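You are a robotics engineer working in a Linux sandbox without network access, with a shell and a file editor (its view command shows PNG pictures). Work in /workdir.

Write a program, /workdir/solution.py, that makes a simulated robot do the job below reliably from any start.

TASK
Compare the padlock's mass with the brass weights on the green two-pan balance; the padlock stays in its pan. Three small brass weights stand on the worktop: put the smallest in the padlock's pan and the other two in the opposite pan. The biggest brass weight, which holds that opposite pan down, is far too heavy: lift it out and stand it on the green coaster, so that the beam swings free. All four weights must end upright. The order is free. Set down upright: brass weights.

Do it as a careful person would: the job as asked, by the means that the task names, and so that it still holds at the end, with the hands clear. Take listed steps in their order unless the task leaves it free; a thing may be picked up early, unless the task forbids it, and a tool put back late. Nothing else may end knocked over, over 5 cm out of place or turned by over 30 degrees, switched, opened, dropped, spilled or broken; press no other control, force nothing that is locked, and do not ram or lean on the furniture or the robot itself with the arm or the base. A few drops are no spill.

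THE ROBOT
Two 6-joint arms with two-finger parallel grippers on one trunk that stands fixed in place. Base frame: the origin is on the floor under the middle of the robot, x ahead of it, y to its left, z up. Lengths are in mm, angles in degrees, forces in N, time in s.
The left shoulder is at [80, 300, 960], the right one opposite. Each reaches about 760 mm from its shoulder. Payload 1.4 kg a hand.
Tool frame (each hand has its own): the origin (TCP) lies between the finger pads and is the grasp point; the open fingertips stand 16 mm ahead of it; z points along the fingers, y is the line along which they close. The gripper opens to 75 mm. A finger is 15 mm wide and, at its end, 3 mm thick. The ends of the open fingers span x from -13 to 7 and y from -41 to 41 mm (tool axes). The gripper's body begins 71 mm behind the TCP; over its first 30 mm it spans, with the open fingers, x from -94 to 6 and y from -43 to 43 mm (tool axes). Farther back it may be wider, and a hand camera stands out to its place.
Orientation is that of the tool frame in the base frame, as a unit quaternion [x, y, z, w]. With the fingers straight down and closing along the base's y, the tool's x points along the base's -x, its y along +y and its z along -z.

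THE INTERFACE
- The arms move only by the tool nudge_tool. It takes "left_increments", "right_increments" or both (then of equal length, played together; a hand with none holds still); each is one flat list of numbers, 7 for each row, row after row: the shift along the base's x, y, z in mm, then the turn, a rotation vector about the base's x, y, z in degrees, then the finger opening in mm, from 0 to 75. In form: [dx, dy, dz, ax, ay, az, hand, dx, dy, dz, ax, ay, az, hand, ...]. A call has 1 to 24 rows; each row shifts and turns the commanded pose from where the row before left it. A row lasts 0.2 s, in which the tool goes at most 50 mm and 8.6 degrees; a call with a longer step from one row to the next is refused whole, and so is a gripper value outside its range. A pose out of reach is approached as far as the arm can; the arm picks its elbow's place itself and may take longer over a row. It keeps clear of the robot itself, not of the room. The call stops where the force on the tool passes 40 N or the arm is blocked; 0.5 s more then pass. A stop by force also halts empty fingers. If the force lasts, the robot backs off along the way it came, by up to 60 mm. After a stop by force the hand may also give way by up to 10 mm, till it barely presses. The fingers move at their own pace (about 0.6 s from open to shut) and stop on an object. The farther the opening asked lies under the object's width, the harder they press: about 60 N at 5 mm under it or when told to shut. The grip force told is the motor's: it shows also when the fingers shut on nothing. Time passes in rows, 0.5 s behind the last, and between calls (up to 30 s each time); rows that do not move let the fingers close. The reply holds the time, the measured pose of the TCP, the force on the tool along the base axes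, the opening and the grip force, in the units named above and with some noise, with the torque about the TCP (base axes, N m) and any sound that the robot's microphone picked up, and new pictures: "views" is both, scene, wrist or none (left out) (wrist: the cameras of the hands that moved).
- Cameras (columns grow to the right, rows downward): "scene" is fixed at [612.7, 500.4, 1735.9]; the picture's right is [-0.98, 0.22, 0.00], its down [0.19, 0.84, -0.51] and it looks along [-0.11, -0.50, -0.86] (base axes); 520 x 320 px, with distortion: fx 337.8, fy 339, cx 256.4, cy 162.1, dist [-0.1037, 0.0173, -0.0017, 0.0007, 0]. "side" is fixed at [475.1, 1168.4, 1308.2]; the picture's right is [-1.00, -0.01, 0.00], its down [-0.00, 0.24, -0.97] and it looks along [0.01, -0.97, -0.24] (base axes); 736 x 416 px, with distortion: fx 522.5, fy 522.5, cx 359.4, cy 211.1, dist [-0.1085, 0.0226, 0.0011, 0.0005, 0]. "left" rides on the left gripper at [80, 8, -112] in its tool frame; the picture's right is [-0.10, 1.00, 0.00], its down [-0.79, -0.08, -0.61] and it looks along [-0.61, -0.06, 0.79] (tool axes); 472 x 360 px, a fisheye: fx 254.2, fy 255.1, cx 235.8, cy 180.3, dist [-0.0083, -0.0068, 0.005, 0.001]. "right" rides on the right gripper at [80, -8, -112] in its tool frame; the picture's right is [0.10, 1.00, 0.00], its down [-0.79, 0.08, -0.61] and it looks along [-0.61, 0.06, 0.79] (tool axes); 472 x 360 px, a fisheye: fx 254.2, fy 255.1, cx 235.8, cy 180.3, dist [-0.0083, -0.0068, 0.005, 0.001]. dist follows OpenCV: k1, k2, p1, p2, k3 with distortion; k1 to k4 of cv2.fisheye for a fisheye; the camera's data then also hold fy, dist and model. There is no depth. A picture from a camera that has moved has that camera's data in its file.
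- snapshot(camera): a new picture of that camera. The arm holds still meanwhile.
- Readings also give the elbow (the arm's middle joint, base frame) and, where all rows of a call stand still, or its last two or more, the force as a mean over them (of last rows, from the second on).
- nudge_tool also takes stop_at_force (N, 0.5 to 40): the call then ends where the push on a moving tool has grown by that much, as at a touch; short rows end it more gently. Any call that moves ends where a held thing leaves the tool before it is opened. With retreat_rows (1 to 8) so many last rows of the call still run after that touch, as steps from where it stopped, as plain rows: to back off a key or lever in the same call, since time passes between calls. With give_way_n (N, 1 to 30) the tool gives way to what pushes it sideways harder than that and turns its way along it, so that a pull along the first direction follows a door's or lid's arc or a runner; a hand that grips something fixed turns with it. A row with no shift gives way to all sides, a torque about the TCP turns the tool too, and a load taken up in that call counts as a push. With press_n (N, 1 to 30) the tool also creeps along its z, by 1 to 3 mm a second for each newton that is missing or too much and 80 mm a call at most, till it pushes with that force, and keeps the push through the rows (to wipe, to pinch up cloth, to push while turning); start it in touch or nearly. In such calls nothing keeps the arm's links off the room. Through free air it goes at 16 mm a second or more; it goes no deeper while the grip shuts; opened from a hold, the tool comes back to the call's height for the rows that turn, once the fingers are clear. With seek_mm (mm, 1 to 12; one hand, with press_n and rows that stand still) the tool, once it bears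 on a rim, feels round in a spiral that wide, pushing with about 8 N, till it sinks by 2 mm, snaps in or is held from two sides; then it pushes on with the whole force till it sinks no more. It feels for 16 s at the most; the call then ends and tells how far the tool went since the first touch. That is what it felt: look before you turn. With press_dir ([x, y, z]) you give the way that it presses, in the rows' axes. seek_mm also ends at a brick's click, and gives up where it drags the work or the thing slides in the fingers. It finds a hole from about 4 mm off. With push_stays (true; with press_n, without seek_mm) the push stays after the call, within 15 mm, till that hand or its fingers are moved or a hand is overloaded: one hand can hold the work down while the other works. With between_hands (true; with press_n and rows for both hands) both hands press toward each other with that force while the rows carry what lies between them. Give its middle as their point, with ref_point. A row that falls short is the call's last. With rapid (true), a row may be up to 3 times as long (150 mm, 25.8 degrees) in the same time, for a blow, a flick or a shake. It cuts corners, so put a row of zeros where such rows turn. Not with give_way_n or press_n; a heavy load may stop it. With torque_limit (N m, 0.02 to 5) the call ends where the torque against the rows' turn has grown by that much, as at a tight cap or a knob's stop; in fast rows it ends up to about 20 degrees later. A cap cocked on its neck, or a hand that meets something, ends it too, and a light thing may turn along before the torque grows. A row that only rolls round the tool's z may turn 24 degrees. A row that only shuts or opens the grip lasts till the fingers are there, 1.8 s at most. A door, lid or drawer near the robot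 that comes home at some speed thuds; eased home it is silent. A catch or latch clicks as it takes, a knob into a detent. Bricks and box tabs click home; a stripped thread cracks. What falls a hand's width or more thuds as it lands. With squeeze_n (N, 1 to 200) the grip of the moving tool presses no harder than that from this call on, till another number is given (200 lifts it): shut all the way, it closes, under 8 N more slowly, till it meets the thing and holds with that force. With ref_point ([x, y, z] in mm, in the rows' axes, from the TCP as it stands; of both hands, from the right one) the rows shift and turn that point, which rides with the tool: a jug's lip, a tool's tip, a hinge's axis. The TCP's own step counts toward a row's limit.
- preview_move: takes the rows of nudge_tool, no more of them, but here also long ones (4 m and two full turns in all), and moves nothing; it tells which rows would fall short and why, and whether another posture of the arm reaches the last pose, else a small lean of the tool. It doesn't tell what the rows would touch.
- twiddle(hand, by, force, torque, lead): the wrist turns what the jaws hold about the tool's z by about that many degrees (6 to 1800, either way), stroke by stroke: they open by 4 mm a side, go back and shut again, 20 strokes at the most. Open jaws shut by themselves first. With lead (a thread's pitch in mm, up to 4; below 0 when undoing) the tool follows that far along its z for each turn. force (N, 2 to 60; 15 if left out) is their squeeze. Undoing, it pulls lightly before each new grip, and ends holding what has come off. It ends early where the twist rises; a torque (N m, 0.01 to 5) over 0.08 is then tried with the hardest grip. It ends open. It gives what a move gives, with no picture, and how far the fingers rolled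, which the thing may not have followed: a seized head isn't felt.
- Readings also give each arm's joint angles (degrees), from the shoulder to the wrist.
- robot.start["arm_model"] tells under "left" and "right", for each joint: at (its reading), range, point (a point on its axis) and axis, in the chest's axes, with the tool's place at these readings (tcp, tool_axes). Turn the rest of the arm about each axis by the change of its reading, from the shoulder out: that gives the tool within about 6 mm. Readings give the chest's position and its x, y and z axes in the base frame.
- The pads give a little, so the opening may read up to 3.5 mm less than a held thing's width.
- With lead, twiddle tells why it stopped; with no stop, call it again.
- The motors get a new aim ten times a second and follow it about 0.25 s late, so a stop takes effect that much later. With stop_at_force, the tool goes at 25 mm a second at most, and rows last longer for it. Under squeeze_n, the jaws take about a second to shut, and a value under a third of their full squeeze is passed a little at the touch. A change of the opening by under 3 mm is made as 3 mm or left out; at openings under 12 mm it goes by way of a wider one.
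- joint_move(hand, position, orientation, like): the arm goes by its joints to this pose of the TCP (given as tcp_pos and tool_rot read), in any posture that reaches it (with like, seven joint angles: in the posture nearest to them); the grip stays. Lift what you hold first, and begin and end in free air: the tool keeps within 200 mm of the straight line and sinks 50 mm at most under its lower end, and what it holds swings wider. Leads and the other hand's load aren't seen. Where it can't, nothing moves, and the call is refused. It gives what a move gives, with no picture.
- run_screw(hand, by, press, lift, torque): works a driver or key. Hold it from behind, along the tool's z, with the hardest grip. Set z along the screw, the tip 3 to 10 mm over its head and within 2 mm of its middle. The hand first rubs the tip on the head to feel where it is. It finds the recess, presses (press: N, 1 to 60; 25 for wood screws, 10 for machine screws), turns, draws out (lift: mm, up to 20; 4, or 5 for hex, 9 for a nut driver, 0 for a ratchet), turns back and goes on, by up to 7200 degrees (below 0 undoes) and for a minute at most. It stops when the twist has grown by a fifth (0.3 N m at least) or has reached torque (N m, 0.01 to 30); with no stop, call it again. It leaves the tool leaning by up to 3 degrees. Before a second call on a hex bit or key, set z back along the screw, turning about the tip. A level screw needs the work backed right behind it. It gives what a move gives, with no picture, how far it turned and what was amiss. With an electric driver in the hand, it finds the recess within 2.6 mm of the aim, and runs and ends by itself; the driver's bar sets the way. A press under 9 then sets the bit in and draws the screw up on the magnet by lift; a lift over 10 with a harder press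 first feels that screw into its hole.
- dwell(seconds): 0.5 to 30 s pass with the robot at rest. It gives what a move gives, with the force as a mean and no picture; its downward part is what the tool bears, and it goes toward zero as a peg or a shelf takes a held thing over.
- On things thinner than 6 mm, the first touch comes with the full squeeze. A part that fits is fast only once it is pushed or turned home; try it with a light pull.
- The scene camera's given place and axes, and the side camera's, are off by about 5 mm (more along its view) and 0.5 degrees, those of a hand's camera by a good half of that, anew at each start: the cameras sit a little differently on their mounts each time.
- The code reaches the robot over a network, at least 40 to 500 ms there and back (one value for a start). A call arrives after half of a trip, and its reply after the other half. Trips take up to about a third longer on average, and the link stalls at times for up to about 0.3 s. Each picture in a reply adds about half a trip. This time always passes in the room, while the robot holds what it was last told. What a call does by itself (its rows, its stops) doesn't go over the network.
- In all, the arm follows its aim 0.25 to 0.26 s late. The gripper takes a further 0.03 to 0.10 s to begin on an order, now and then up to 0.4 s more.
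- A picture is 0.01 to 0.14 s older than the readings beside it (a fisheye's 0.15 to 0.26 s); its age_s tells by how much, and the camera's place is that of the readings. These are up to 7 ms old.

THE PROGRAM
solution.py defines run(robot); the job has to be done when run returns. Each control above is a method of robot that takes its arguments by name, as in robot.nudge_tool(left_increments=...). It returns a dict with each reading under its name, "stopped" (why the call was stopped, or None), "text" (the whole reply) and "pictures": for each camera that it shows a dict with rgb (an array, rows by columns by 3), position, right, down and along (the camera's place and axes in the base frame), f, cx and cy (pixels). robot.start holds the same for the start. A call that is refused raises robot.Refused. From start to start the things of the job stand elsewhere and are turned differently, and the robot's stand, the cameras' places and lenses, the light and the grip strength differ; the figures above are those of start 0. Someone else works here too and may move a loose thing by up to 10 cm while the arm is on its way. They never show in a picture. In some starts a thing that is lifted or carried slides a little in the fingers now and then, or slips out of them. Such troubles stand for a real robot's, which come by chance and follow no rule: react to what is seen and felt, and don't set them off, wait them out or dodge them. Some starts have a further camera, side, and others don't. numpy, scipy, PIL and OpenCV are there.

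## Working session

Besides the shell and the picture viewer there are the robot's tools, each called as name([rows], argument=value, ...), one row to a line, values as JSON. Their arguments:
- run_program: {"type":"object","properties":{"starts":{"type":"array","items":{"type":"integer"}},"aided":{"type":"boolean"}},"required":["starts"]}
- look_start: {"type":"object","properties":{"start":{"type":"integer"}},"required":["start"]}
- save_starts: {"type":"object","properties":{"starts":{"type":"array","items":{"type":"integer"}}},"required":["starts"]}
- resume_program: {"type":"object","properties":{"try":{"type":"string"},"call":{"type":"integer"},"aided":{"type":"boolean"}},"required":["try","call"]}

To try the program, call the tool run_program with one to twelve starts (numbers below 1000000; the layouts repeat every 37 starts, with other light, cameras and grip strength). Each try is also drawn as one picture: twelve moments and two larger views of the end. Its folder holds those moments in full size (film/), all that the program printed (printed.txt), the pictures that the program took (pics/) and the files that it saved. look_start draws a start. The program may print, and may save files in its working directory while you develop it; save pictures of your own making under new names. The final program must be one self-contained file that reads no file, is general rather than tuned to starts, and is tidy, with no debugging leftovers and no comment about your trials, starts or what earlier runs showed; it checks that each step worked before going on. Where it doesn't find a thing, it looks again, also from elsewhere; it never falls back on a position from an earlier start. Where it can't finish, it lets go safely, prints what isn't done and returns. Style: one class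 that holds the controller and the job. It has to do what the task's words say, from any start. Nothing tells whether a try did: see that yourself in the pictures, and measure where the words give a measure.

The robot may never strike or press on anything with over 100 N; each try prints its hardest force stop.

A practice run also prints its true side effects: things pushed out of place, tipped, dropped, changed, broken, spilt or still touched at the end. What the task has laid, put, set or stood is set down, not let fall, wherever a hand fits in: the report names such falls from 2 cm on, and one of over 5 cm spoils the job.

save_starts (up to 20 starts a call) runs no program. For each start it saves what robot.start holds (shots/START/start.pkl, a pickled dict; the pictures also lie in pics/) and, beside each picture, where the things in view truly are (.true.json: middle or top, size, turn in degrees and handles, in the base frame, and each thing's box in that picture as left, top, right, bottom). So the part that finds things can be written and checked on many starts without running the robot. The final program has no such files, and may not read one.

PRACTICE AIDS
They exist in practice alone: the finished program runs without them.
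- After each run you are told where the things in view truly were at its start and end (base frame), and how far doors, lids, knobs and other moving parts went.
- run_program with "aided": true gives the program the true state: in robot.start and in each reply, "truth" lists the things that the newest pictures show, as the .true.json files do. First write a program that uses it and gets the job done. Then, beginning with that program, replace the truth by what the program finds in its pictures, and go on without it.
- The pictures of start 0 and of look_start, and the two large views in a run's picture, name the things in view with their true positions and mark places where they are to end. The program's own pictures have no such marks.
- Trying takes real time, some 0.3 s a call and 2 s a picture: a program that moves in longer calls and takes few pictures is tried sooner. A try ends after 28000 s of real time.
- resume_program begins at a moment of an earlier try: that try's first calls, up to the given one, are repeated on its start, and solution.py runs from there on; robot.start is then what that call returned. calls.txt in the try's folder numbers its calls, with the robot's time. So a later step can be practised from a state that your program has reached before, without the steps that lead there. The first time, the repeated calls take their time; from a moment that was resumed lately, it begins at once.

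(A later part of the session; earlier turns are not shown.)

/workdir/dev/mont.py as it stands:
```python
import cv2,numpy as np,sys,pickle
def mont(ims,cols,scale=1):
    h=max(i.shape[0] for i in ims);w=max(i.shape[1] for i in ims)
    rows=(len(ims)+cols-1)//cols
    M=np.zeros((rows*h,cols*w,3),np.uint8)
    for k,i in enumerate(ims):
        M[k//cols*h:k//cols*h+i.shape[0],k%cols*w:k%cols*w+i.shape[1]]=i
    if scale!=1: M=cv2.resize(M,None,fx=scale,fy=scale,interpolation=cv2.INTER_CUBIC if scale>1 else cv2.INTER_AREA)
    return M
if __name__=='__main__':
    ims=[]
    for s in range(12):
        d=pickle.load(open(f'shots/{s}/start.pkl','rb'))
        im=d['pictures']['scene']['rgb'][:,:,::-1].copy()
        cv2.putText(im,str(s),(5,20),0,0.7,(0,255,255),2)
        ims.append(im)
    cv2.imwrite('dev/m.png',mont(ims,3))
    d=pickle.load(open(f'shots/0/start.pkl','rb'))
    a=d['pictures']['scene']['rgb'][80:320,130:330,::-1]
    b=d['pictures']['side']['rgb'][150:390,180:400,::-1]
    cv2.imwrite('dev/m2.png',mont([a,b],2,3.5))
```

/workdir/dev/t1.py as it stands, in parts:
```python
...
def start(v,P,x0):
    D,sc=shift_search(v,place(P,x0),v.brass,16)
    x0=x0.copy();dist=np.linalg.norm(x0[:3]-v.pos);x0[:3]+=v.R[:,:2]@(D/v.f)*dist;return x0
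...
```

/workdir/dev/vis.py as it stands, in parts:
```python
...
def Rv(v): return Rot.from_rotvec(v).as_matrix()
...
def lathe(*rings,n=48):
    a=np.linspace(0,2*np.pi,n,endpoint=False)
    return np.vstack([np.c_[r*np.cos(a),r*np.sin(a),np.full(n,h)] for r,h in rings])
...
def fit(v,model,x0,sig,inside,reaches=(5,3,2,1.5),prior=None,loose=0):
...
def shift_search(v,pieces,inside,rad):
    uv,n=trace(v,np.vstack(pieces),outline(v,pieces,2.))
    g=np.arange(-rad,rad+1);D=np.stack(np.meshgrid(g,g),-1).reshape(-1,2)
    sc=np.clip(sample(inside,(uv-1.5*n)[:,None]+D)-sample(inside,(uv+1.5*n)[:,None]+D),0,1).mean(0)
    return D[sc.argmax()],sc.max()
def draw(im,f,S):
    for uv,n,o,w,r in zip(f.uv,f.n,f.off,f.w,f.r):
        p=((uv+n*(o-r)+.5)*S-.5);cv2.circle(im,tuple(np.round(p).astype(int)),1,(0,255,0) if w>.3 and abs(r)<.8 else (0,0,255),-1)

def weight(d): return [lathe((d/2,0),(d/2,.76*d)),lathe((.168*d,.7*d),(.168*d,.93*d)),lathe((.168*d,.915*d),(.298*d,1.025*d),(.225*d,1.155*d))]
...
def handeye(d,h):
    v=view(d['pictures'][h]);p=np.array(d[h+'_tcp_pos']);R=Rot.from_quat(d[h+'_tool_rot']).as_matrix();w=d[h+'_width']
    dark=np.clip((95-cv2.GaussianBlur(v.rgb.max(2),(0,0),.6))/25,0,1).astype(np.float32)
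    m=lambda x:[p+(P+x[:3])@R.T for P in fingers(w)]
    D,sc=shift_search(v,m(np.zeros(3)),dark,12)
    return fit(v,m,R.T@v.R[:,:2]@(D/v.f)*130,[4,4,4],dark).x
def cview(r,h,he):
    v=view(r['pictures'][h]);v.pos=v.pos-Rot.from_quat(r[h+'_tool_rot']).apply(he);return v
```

View /workdir/dev/m.png

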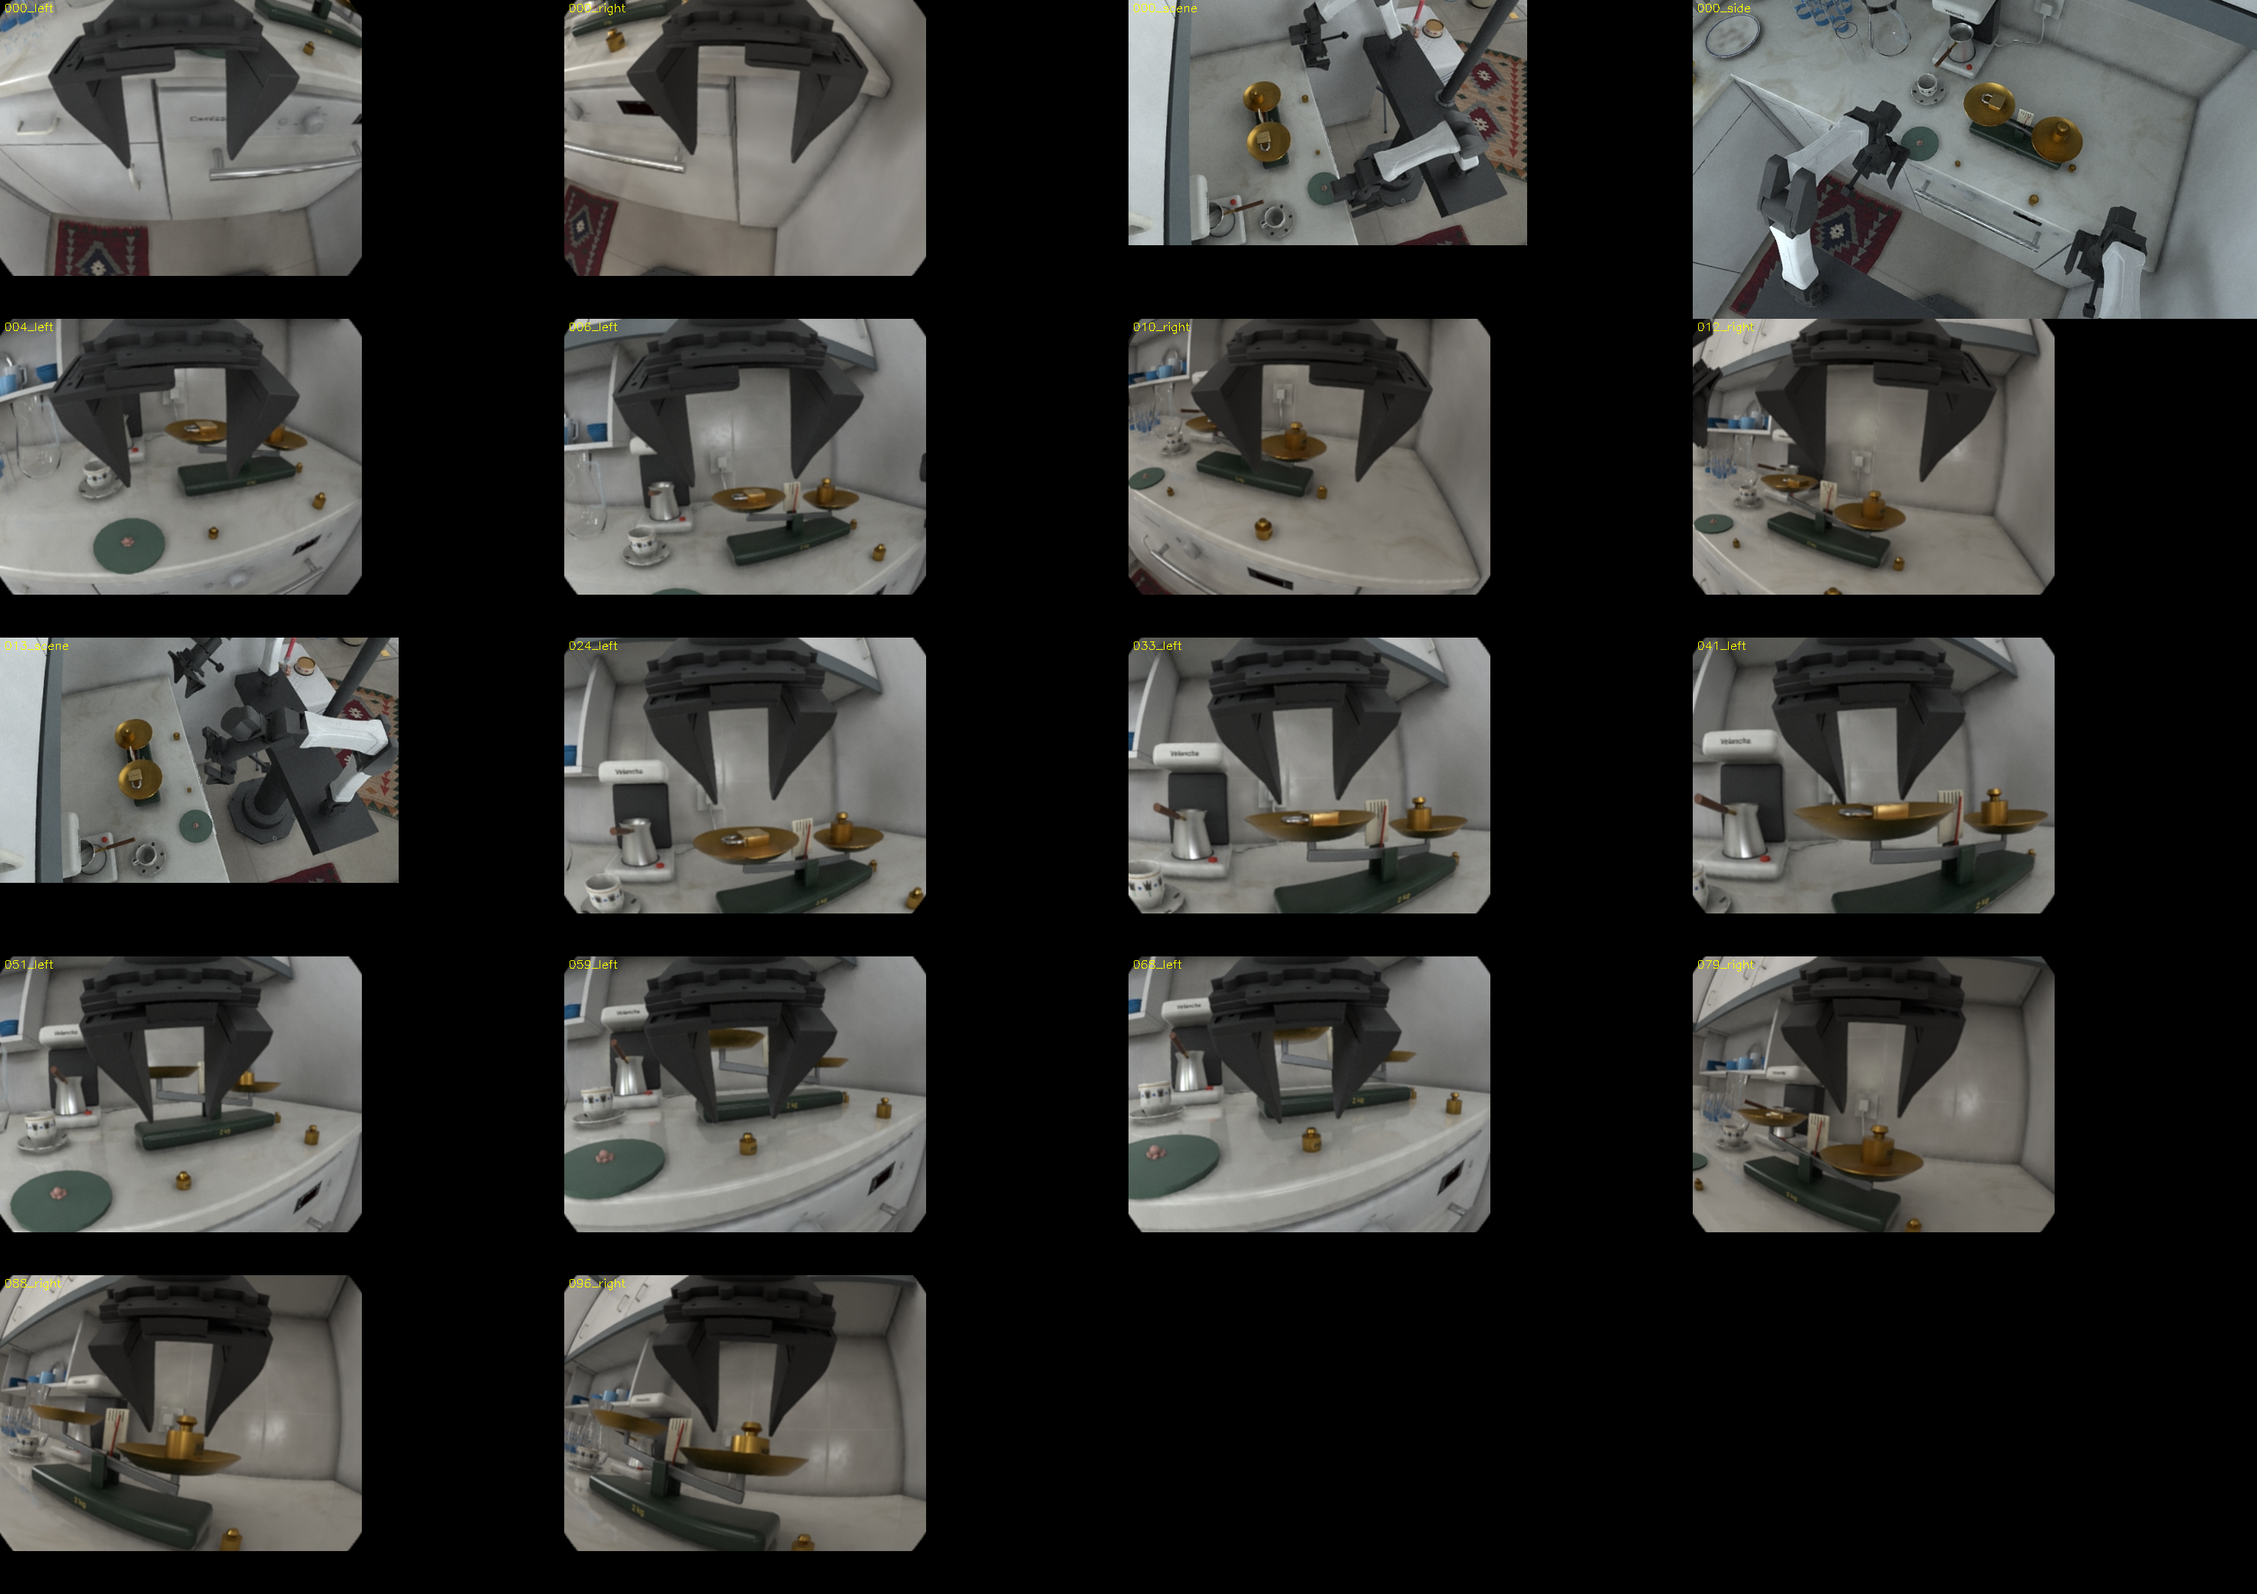

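```bash
cd /workdir; python dev/t5.py; python - <<'E'
import pickle,json,numpy as np
for s in range(37):
    T={t['name']:t for t in json.load(open(f'shots/{s}/pics/000_scene.true.json'))['things'] if 'size' in t}
    import glob
    for f in glob.glob(f'shots/{s}/pics/*.true.json'):
        for t in json.load(open(f))['things']:
            if 'size' in t: T.setdefault(t['name'],t)
    g=lambda n:[int(v) for v in T[n]['centre'][:2]] if n in T else None
    print(s,g('two-pan balance')[1],*[g(n) for n in('20 g brass weight','50 g brass weight','100 g brass weight','green coaster')],end=' |\n' if s%2 else ' | ')
E
```

```text
11 l  [-5.2  0.3 -2.6][-1.9  1.2]0.8 [-4.5  1.5 -3.2][-1.9  1.2]0.5 [-2.8  2.7 -2.5][-1.9  1.2]0.5 | [ 2.9 -2.5 -4.6]1.0 | [ 1.  -1.5 -3.9]0.8 | [-0.2 -1.7 -3.5]0.8
11 r  [-1.9 -0.7  2.7][-1.4 -1.3]0.6 [-8.  -4.3  2.9][-1.3 -1.4]0.3 [ -3.3  22.  -11.2][-1.8 -0.8]0.1 | [ 8.4  2.  -3.2]0.9 | [ 8.7  2.  -2.5]0.9 | [ 6.2  1.  -1.8]0.9
17 l  [-3.3  0.1 15.5][-4.6 -1.2]0.8 [-7.9  2.4 14.5][-4.9 -1. ]0.5 [-7.  -0.2 13.9][-4.9 -1. ]0.5 | [ -0.4 -13.8   9.1]1.0 | [ -1.3 -10.6   9. ]1.0 | [ -2.5 -10.5   9.9]0.9
17 r  [-2.5  2.4  4.4][ 0.6 -1.1]0.6 [-4.   0.8  3.7][ 0.5 -1. ]0.4 [-2.8  3.5  4.4][-0.2 -1. ]0.4 | [ 5.   5.4 -0.6]1.0 | [ 4.6  3.8 -0.4]0.8 | [ 5.2  2.7 -0.4]0.8
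2/ l  [-5.6 -0.1  3.8][-2.7  0.3]0.8 [-5.5  1.6  3.4][-2.8  0.2]0.5 [-5.1  1.5  3.5][-2.7  0.3]0.5 | [ 3.7 -4.7 -0.6]1.0 | [ 2.5 -5.1  0.5]1.0 | [ 1.9 -6.   0.7]0.9
2/ r  [-3.6 -4.7 -9.2][-1.   1.3]0.7 [-7.7 -4.7 -7.9][-1.3  1.1]0.4 [-0.6  9.8 -9.7][-1.4  1.3]0.5 | [  3.3   0.2 -11.3]0.9 | [ 4.3  0.9 -9.5]0.7 | [ 5.  -2.  -8.3]0.7
24 l  [-2.4 -2.5 12.2][ 1.7 -3.2]0.7 [-6.1 -1.5 12. ][ 1.9 -3.2]0.4 [-6.3  0.9  9.4][ 2. -3.]0.4 | [ 9.2 -3.1  4.7]1.0 | [ 5.2 -4.5  5.7]0.9 | [ 5.2 -3.7  5.1]0.9
24 r  [-3.4  1.3  7. ][ 1.4 -1.1]0.6 [-5.4  0.   6.5][ 1.3 -1. ]0.4 [-3.7  1.   5.5][ 0.6 -0.7]0.4 | [6.4 1.4 0.8]0.8 | [3.4 5.6 2.7]0.7 | [4.  6.4 0.9]0.8
3/ l  [-0.7 -2.8 24.9][-1.5 -4.6]0.7 [-3.3 -4.5 23.9][-0.3 -1.8]0.3 [ 2.7 -0.3 21.9][-0.6 -2.2]0.3 | [  1.3 -16.   18.6]0.7 | [ -0.8 -16.1  12.2]0.8 | [ -1.7 -16.2  11. ]0.8
3/ r  [-2.2 -4.4 -5.6][-1.1  0.5]0.6 [-3.5 -3.  -4.8][-1.2  0.6]0.5 [-0.3  6.2 -4.6][-0.9 -0.9]0.5 | [ 6.  -1.4 -6.8]1.0 | [ 6.2 -0.8 -6.1]0.9 | [ 6.  -0.3 -4.7]0.9
8/ l  [-7.6 -1.9 -7.6][-4.6  3. ]0.8 [-9.8  2.1 -7.3][-4.5  2.7]0.4 [-6.1  1.9 -6.6][-4.6  2.9]0.4 | [  0.7  -6.3 -11.5]0.9 | [ 2.2 -2.3 -8.7]0.9 | [ 1.6 -3.3 -8.4]1.0
8/ r  [ -3.9   0.1 -10.1][1.5 1.8]0.7 [-2.3 -4.7 -9.2][1.2 1.9]0.5 [  5.9  -7.9 -10.9][0.2 2.2]0.5 | [  2.6   1.3 -11.1]1.0 | [ 3.3 -0.6 -9.3]0.8 | [ 5.  -3.7 -8.7]0.8
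[[ 8.8 13.4  8.7  7.5  7.2 10.3  8.4  8.8  9.8  8.2  8.1  7.1]
 [ 3.   4.3  2.8  2.2  2.6  1.9  3.1  3.4  3.5  3.7  2.6  2.2]
 [-2.9 -1.6 -3.1 -1.6 -3.4 -2.7 -2.9 -1.2 -4.  -2.2 -3.6 -2.2]
 [ 0.4  0.5  0.5  0.6  0.4  0.6  0.4  0.5  0.5  0.6  0.4  0.6]]
0 0 [541, 33] [566, -22] [602, -222] [541, 260] | 1 0 [512, 153] [575, -104] [623, -223] [542, 277] |
2 0 [554, 89] [596, -126] [547, -104] [545, 285] | 3 0 [516, -46] [555, -38] [564, -117] [548, 198] |
4 0 [574, 41] [529, -162] [650, -225] [533, 260] | 5 0 [515, 117] [576, -91] [686, -238] [548, 252] |
6 0 [585, 102] [514, -15] [522, -106] [545, 239] | 7 0 [540, 105] [576, -13] [549, -124] [542, 243] |
8 -50 [547, 64] [580, -132] [510, -177] [548, 212] | 9 0 [586, -8] [529, -95] [610, -184] [529, 197] |
10 -50 [597, 140] [599, -152] [586, -84] [562, 216] | 11 -50 [593, -90] [524, -194] [662, -275] [583, 216] |
12 0 [549, -38] [575, -81] [584, -209] [572, 279] | 13 0 [510, -26] [552, -128] [583, -266] [565, 284] |
14 0 [580, 130] [552, -37] [618, -222] [562, 240] | 15 0 [577, 115] [592, 21] [543, -177] [573, 283] |
16 -50 [505, -61] [586, -79] [571, -275] [539, 202] | 17 -50 [498, -64] [574, -92] [568, -244] [569, 253] |
18 0 [533, 42] [546, -181] [562, -119] [549, 320] | 19 0 [573, 110] [539, -128] [584, -290] [579, 272] |
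20 0 [564, 86] [583, -65] [618, -214] [574, 300] | 21 0 [595, 181] [549, -116] [662, -245] [579, 305] |
22 0 [605, 72] [599, -22] [690, -229] [564, 242] | 23 0 [499, 91] [592, -23] [650, -204] [547, 291] |
24 0 [534, 121] [661, -170] [527, -108] [544, 248] | 25 0 [529, 47] [527, -95] [520, -149] [540, 203] |
26 0 [561, 33] [560, -159] [511, -183] [554, 178] | 27 -50 [517, 73] [547, -124] [639, -272] [554, 194] |
28 -50 [601, -10] [602, -139] [535, -186] [588, 188] | 29 -50 [564, -119] [521, -188] [524, -255] [563, 206] |
30 0 [587, -38] [545, -32] [645, -228] [564, 233] | 31 -50 [606, 89] [528, -71] [534, -349] [574, 216] |
32 -50 [572, 35] [554, -181] [543, -314] [558, 288] | 33 0 [540, 79] [534, 11] [616, -224] [561, 247] |
34 0 [504, 40] [516, -207] [575, -240] [547, 283] | 35 0 [522, -85] [555, 13] [655, -235] [551, 313] |
36 -50 [612, 25] [566, -98] [598, -150] [541, 170] | 
```

```bash
cd /workdir; python - <<'E'
import json,glob,pickle,numpy as np,cv2,sys
sys.path.insert(0,'dev')
from mont import mont
S=set()
for s in range(37):
    for f in glob.glob(f'shots/{s}/pics/*.true.json'):
        for t in json.load(open(f))['things']:
            if t['name'] in('dishwasher start button','padlock') : S.add((t['name'],tuple(t['centre']),t.get('yaw')))
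print(S)
st=pickle.load(open('shots/0/start.pkl','rb'));print(st['arm_model']['left'])
ims=[]
for s in (2,17):
  L=pickle.load(open(f'runs/005_start{s}/log.pkl','rb'))
  for t,r in L:
    if t in('pan1',):
        h=list(r['pictures'])[0];im=r['pictures'][h]['rgb'][::-1,::-1,::-1]
        ims.append(im[165:360,110:420] if h=='left' else im[165:360,30:340])
cv2.imwrite('dev/m.png',mont(ims,2,3))
E
```

```text
{('padlock', (695.0, 96.0, 1019.0), 0.0), ('dishwasher start button', (508.0, -212.0, 783.0), None), ('dishwasher start button', (508.0, -262.0, 783.0), None)}
{'at': [-0.14, 26.8, 0.0, 93.24, 60.1, 89.39, -0.4], 'range': [[-148.0, 173.0], [-88.0, 118.0], [0.0, 0.0], [2.0, 175.0], [-88.0, 88.0], [2.0, 178.0], [-118.0, 118.0]], 'point': [[60.0, 300.0, -40.9], [80.0, 300.0, 0.0], [80.0, 300.0, 0.0], [199.0, 300.3, 235.6], [441.2, 300.9, 164.9], [480.5, 301.0, 90.8], [440.9, 300.5, 55.6]], 'axis': [[0.0, 0.0, -1.0], [-0.0024, 1.0, 0.0], [0.0, 0.0, 0.0], [-0.0024, 1.0, 0.0], [-0.0024, 1.0, 0.0], [1.0, 0.0024, -0.0025], [0.0025, 0.0107, 0.9999]], 'slides': [False, False, False, False, False, False, False], 'tcp': [396.6, 299.3, -75.3], 'tool_axes': [[-1.0, 0.0046, 0.0025], [0.0046, 0.9999, -0.0108], [-0.0025, -0.0107, -0.9999]]}
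```

View /workdir/dev/m.png

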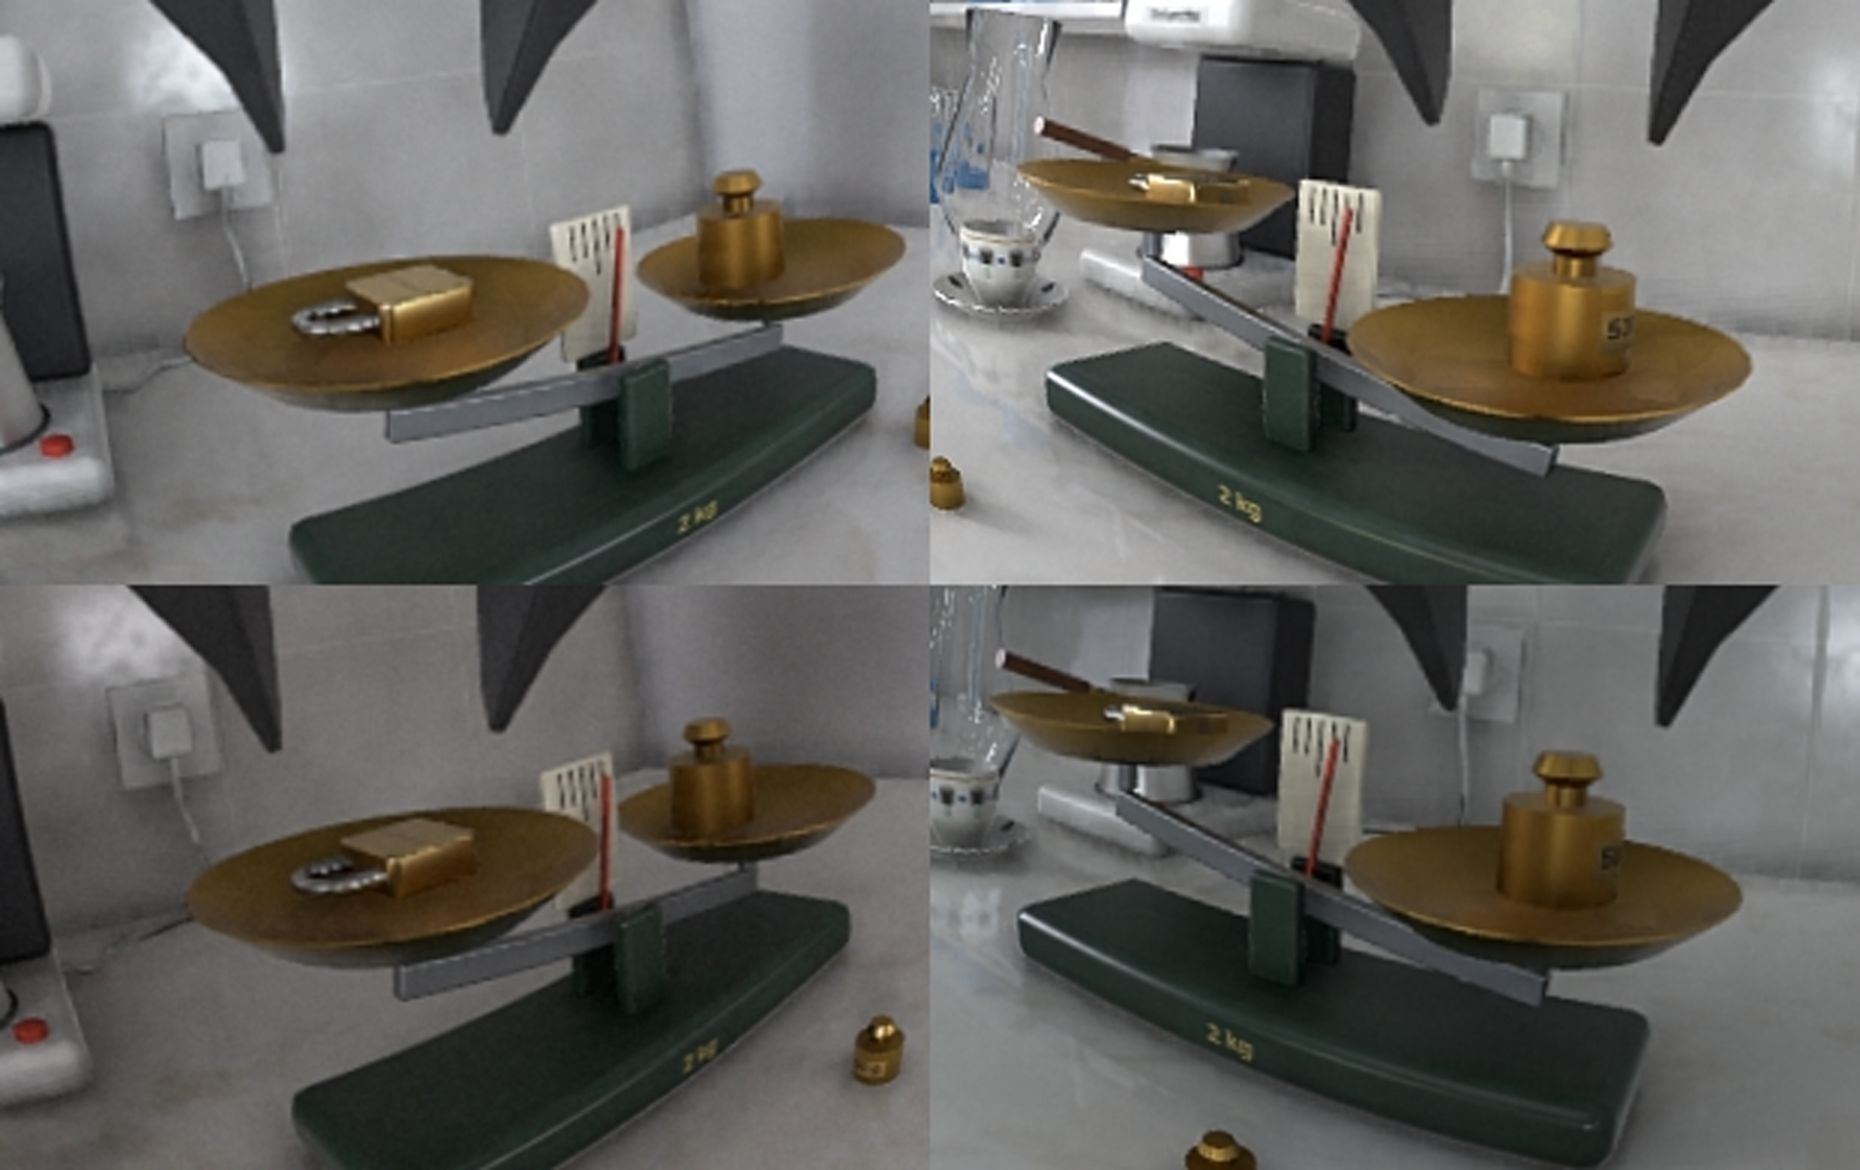

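```bash
cd /workdir; grep -l padlock shots/*/pics/*.true.json | wc -l; python - <<'E'
import json,glob,pickle,numpy as np,cv2,sys
sys.path.insert(0,'dev')
from vis import *;from mont import mont
import vis
np.set_printoptions(precision=1,suppress=True,linewidth=170)
S=set()
for s in range(37):
    for f in glob.glob(f'shots/{s}/pics/*.true.json'):
        for t in json.load(open(f))['things']:
            if 'padlock' in t['name'] or '500' in t['name']: S.add((t['name'],tuple(t['centre']),t.get('yaw'),tuple(t['size'])))
print(S)
o0=vis.outline
def multi(v,pieces,step=1.5):
    I=[];J=[];T=[];o=0
    for g in GR:
        ps=[pieces[k] for k in g];i,j,t=o0(v,ps,step);I+=list(i+o);J+=list(j+o);T+=list(t);o+=sum(len(p) for p in ps)
    return np.array(I),np.array(J),np.array(T)
vis.outline=multi
GR=[[0],[1],[2],[3,4,5]]
def rbox(a,b,h,r):
    out=[]
    for sx in(-1,1):
        for sy in(-1,1):
            for sz,z in((-1,r),(1,h-r)):
                for t in np.linspace(0,np.pi/2,4):
                    for u in np.linspace(0,np.pi/2,4): out.append([sx*(a-r+r*np.cos(t)*np.cos(u)),sy*(b-r+r*np.cos(t)*np.sin(u)),z+sz*r*np.sin(t)])
    return np.array(out)
res=[];ims=[]
for s in (2,8,11,17,24,3):
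  L=pickle.load(open(f'runs/005_start{s}/log.pkl','rb'));he={h:handeye(L[0][1],h) for h in('left','right')}
  for t,r in L:
    if t not in('pan1','bal'):continue
    h=list(r['pictures'])[0];v=cview(r,h,he[h]);tcp=np.array(r[h+'_tcp_pos'])
    c=np.array([680,-50 if s in(8,11,17) else 0,900.])
    R_,G_,B_=cv2.GaussianBlur(v.rgb,(0,0),.7).transpose(2,0,1)
    green=np.clip(((G_-R_)/(G_+R_+20)-.02)/.04,0,1).astype(np.float32);ins=np.maximum(green,v.brass)
    def model(x):
        rr,hr,a,b,hb,rb,sp=x[6:13]
        P=[lathe((rr,hr+112),n=90)+[0,sp,0],lathe((rr,hr+80),n=90)+[0,-sp,0],rbox(a,b,hb,rb)]+[p+[20,-sp,80] for p in weight(45)]
        R=Rv(x[3:6]);return [(p+c-tcp)@R.T+tcp+x[:3] for p in P]
    x0=np.r_[np.zeros(6),68,14,45,140,25,5,99]
    D,sc=shift_search(v,model(x0),ins,30);x0[:3]=v.R[:,:2]@(D/v.f)*np.linalg.norm(c+[0,0,80]-v.pos)
    f=fit(v,model,x0,[10,10,10,.06,.06,.06]+[.01]*7,ins,reaches=(14,10,8,6,4),loose=.3)
    f=fit(v,model,f.x,[10,10,10,.06,.06,.06]+[3,3,3,3,3,3,.01],ins,reaches=(4,3,2,1.5,1.5),loose=.3)
    print(s,h[0],t,f.x[:3],np.degrees(f.x[3:6]),f.x[6:],round(f.good,2));res.append(f.x[6:])
    if s in(17,):
        S=2;im=cv2.resize(np.clip(v.rgb[:,:,::-1],0,255).astype(np.uint8),None,fx=S,fy=S,interpolation=cv2.INTER_CUBIC);draw(im,f,S);ims.append(im[::-1,::-1][340:])
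print(np.median(res,0))
cv2.imwrite('dev/m.png',mont(ims,2))
E
```

```text
104
{('500 g brass weight', (700.0, -99.0, 1006.0), 0.0, (45.0, 45.0, 52.0)), ('500 g brass weight', (700.0, -149.0, 1006.0), 0.0, (45.0, 45.0, 52.0)), ('padlock', (695.0, 96.0, 1019.0), 0.0, (40.0, 62.0, 15.0))}Traceback (most recent call last):
  File "<stdin>", line 30, in <module>
  File "/workdir/dev/vis.py", line 108, in handeye
    D,sc=shift_search(v,m(np.zeros(3)),dark,12)
         ~~~~~~~~~~~~^^^^^^^^^^^^^^^^^^^^^^^^^^
  File "/workdir/dev/vis.py", line 87, in shift_search
    uv,n=trace(v,np.vstack(pieces),outline(v,pieces,2.))
                                   ~~~~~~~^^^^^^^^^^^^^
  File "<stdin>", line 16, in multi
IndexError: list index out of range
```

View /workdir/dev/m.png

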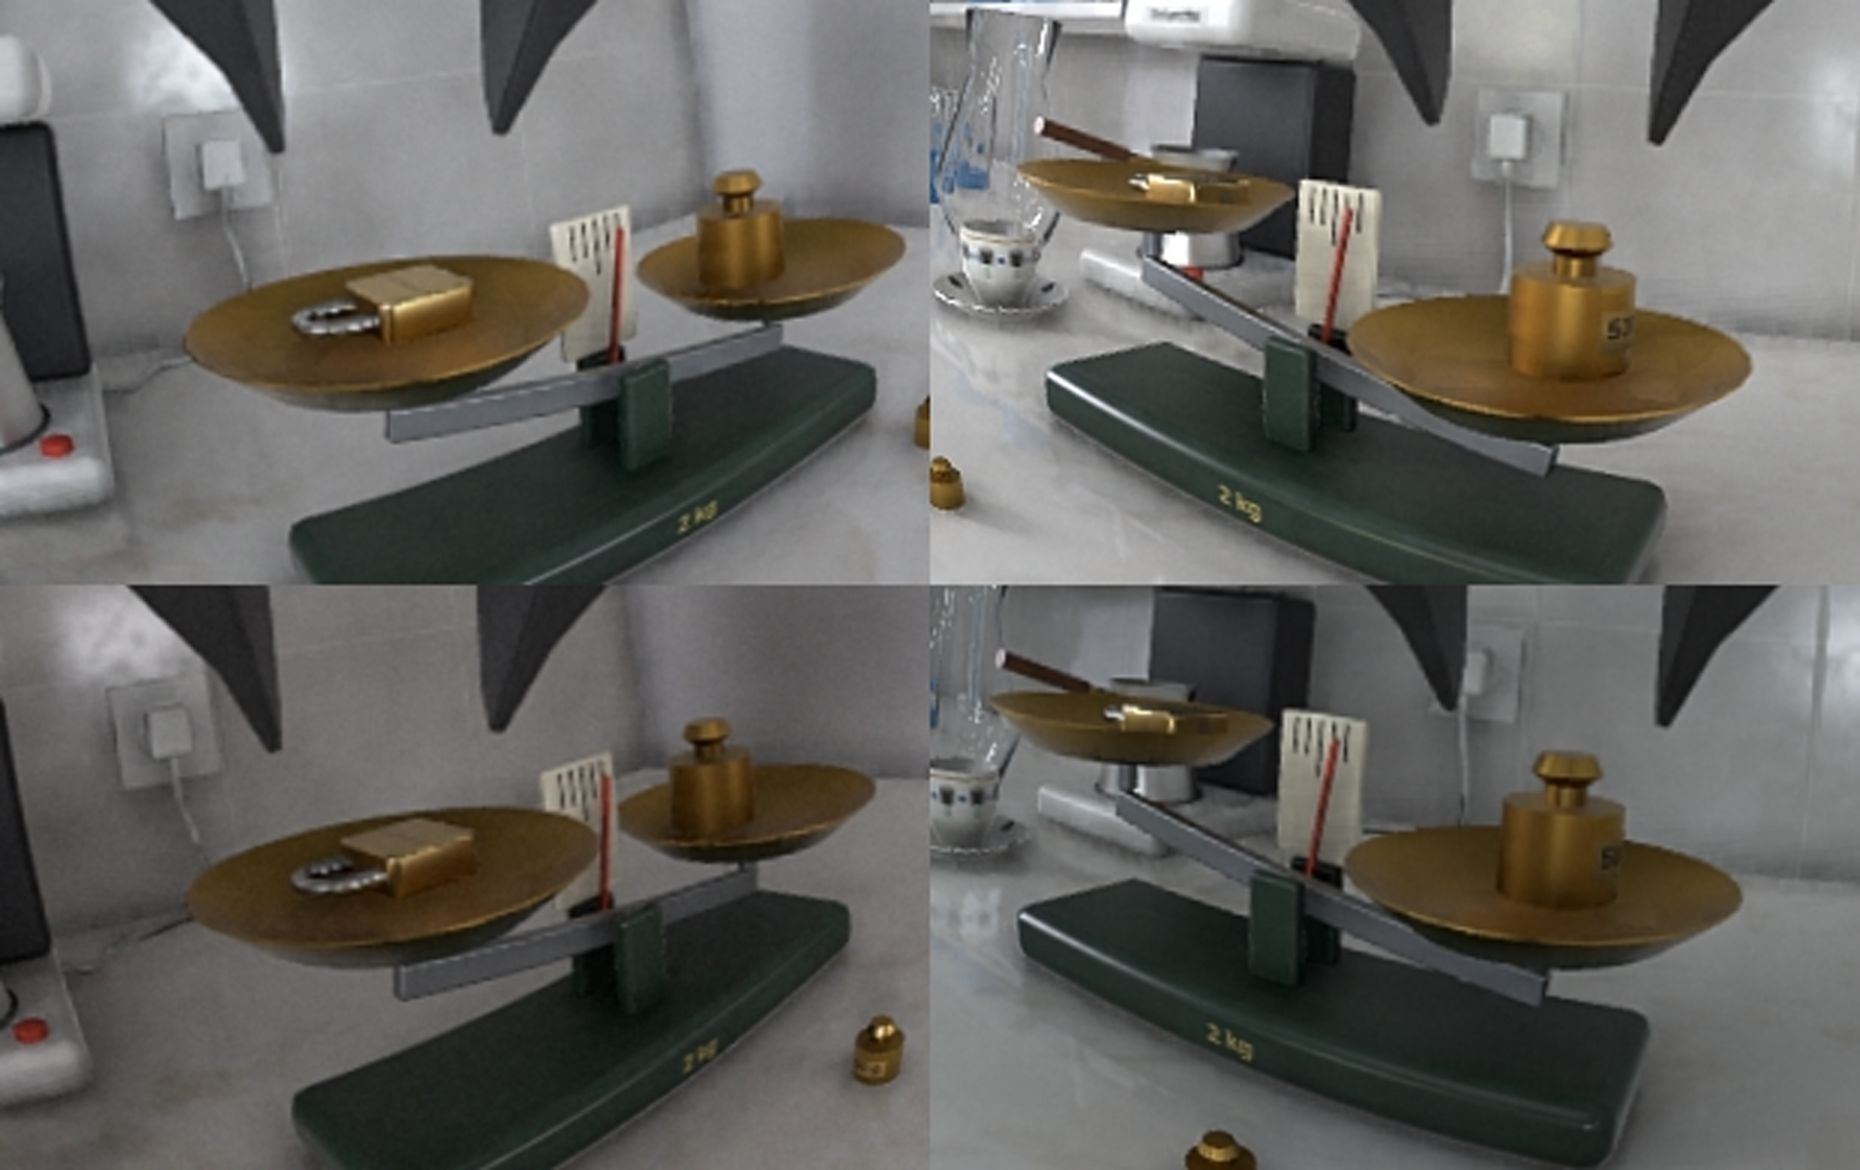

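```bash
cd /workdir; cat > dev/t6.py <<'E'
import json,glob,pickle,numpy as np,cv2,sys
sys.path.insert(0,'dev')
from vis import *;from mont import mont
import vis
np.set_printoptions(precision=1,suppress=True,linewidth=170)
o0=vis.outline
def multi(v,pieces,step=1.5):
    if len(pieces)!=6: return o0(v,pieces,step)
    I=[];J=[];T=[];o=0
    for g in GR:
        ps=[pieces[k] for k in g];i,j,t=o0(v,ps,step);I+=list(i+o);J+=list(j+o);T+=list(t);o+=sum(len(p) for p in ps)
    return np.array(I),np.array(J),np.array(T)
vis.outline=multi
GR=[[0],[1],[2],[3,4,5]]
def rbox(a,b,h,r):
    out=[]
    for sx in(-1,1):
        for sy in(-1,1):
            for sz,z in((-1,r),(1,h-r)):
                for t in np.linspace(0,np.pi/2,4):
                    for u in np.linspace(0,np.pi/2,4): out.append([sx*(a-r+r*np.cos(t)*np.cos(u)),sy*(b-r+r*np.cos(t)*np.sin(u)),z+sz*r*np.sin(t)])
    return np.array(out)
res=[];ims=[]
for s in (2,8,11,17,24,3):
  L=pickle.load(open(f'runs/005_start{s}/log.pkl','rb'));he={h:handeye(L[0][1],h) for h in('left','right')}
  for t,r in L:
    if t not in('pan1','bal'):continue
    h=list(r['pictures'])[0];v=cview(r,h,he[h]);tcp=np.array(r[h+'_tcp_pos'])
    c=np.array([680,-50 if s in(8,11,17) else 0,900.])
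    R_,G_,B_=cv2.GaussianBlur(v.rgb,(0,0),.7).transpose(2,0,1)
    green=np.clip(((G_-R_)/(G_+R_+20)-.02)/.04,0,1).astype(np.float32);ins=np.maximum(green,v.brass)
    def model(x):
        rr,hr,a,b,hb,rb,sp=x[6:13]
        P=[lathe((rr,hr+112),n=90)+[0,sp,0],lathe((rr,hr+80),n=90)+[0,-sp,0],rbox(a,b,hb,rb)]+[p+[20,-sp,80] for p in weight(45)]
        R=Rv(x[3:6]);return [(p+c-tcp)@R.T+tcp+x[:3] for p in P]
    x0=np.r_[np.zeros(6),68,14,45,140,25,5,99]
    D,sc=shift_search(v,model(x0),ins,30);x0[:3]=v.R[:,:2]@(D/v.f)*np.linalg.norm(c+[0,0,80]-v.pos)
    f=fit(v,model,x0,[10,10,10,.06,.06,.06]+[.01]*7,ins,reaches=(14,10,8,6,4),loose=.3)
    f=fit(v,model,f.x,[10,10,10,.06,.06,.06]+[3,3,3,3,3,3,.01],ins,reaches=(4,3,2,1.5,1.5),loose=.3)
    print(s,h[0],t,f.x[:3],np.degrees(f.x[3:6]),f.x[6:],round(f.good,2));res.append(f.x[6:])
    if s in(17,):
        S=2;im=cv2.resize(np.clip(v.rgb[:,:,::-1],0,255).astype(np.uint8),None,fx=S,fy=S,interpolation=cv2.INTER_CUBIC);draw(im,f,S);ims.append(im[::-1,::-1][340:])
print(np.median(res,0))
cv2.imwrite('dev/m.png',mont(ims,2,.8))
E
python dev/t6.py; python - <<'E'
import json,glob
for s in (8,17,1):
  print(s,{(t['name'],str(t.get('centre'))) for f in glob.glob(f'/workdir/shots/{s}/pics/*.true.json') for t in json.load(open(f))['things'] if 'size' in t and 'weight' not in t['name']})
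E
```

```text
2 l bal [ 4.7 -1.9 -2.8] [-2.6  0.   1.3] [ 68.3  12.1  44.  139.9  27.1   7.1  99. ] 0.63
2 r bal [ 10.3  -1.  -11.7] [-0.9  1.6  1.2] [ 68.7  12.2  43.9 140.8  26.    5.2  99. ] 0.64
2 l pan1 [ 3.4 -1.4 -0.6] [-2.8  0.3  1.1] [ 68.6  12.2  43.5 140.3  27.6   7.6  99. ] 0.56
2 r pan1 [  9.4  -0.4 -10.2] [-1.   1.4  0.5] [ 69.1  12.3  44.5 136.8  25.9   6.2  99. ] 0.49
8 l bal [  9.7  -3.5 -13.8] [-4.7  2.3  2. ] [ 68.1  12.6  43.8 139.9  26.5   6.2  99. ] 0.56
8 r bal [  8.8  -3.  -12.8] [1.7 2.  1.6] [ 68.5  12.4  42.4 139.   27.    4.7  99. ] 0.69
8 l pan1 [ 5.7 -1.  -9.1] [-4.7  3.1  1.5] [ 68.7  11.9  43.2 140.3  26.9   6.7  99. ] 0.51
8 r pan1 [  9.2  -2.1 -11. ] [1.5 2.  1.4] [ 68.9  12.3  43.1 141.1  26.8   5.4  99. ] 0.53
11 l bal [ 8.3 -4.  -7.7] [-1.8  1.   0.6] [ 68.9  12.2  44.2 139.7  26.5   6.4  99. ] 0.57
11 r bal [ 5.4  0.2 -4.7] [-0.9 -1.4  2.4] [ 67.2  12.3  42.9 139.1  26.2   5.5  99. ] 0.62
11 l pan1 [ 6.1 -1.5 -5.5] [-1.9  1.2  0.3] [ 68.9  12.2  43.6 140.4  27.1   7.1  99. ] 0.54
11 r pan1 [ 7.3  0.4 -2.3] [-1.2 -1.3  1.9] [ 68.8  12.2  43.8 138.1  25.3   5.6  99. ] 0.48
17 l bal [ 5.2 -7.5  2.4] [-4.4 -1.8  3.7] [ 68.   12.7  44.  139.8  26.8   6.3  99. ] 0.6
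17 r bal [ 7.4  0.9 -3.1] [ 1.1 -0.8  1.7] [ 68.6  12.2  42.9 139.1  26.6   4.6  99. ] 0.69
17 l pan1 [ 1.2 -3.5  7.5] [-4.8 -1.   3.8] [ 68.7  12.3  43.6 140.6  27.2   6.9  99. ] 0.58
17 r pan1 [ 5.8  1.1 -1. ] [ 0.7 -1.   1.5] [ 68.6  12.6  41.9 138.5  27.4   4.7  99. ] 0.58
24 l bal [ 4.4 -5.7  2.4] [ 1.6 -2.9 -2.3] [ 68.6  11.9  43.4 139.1  27.1   6.7  99. ] 0.59
24 r bal [ 7.   1.7 -3.2] [ 1.6 -1.1  1.1] [ 68.6  12.1  43.4 140.8  25.7   5.3  99. ] 0.59
24 l pan1 [ 3.  -4.6  5.1] [ 1.7 -3.1 -2.1] [ 68.7  11.8  43.2 139.7  27.1   7.2  99. ] 0.51
24 r pan1 [5.2 1.  1.4] [ 1.5 -0.9  0.8] [ 68.9  12.4  42.6 140.2  26.9   5.5  99. ] 0.5
3 l bal [  2.3 -10.5   8.7] [-1.5 -5.   0.5] [ 67.7  12.2  43.5 140.   26.4   6.1  99. ] 0.56
3 r bal [10.3 -0.1 -9.5] [-1.   0.7  1.1] [ 68.9  12.2  43.8 140.8  26.2   5.7  99. ] 0.61
3 l pan1 [ 2.8 -8.1 10.6] [-1.7 -5.   0.5] [ 67.4  12.6  43.6 139.4  25.7   5.9  99. ] 0.47
3 r pan1 [ 9.4 -0.1 -8. ] [-1.1  0.6  0.6] [ 69.1  12.5  43.2 140.7  26.6   5.4  99. ] 0.48
[ 68.6  12.2  43.5 139.9  26.7   6.   99. ]
8 {('two-pan balance', '[680.0, -50.0, 967.0]'), ('green coaster', '[548.0, 212.0, 902.0]'), ('left balance pan', 'None'), ('black patterned coffee cup', '[720.0, 263.0, 931.0]'), ('right balance pan', 'None'), ('black patterned coffee saucer', '[713.0, 260.0, 908.0]')}
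17 {('two-pan balance', '[680.0, -50.0, 967.0]'), ('left balance pan', 'None'), ('black patterned coffee cup', '[720.0, 263.0, 931.0]'), ('right balance pan', 'None'), ('green coaster', '[569.0, 253.0, 902.0]'), ('black patterned coffee saucer', '[713.0, 260.0, 908.0]')}
1 {('padlock', '[695.0, 96.0, 1019.0]'), ('left balance pan', 'None'), ('black patterned coffee saucer', '[713.0, 310.0, 908.0]'), ('black patterned coffee cup', '[720.0, 313.0, 931.0]'), ('right balance pan', 'None'), ('green coaster', '[542.0, 277.0, 902.0]'), ('two-pan balance', '[680.0, 0.0, 967.0]')}
```

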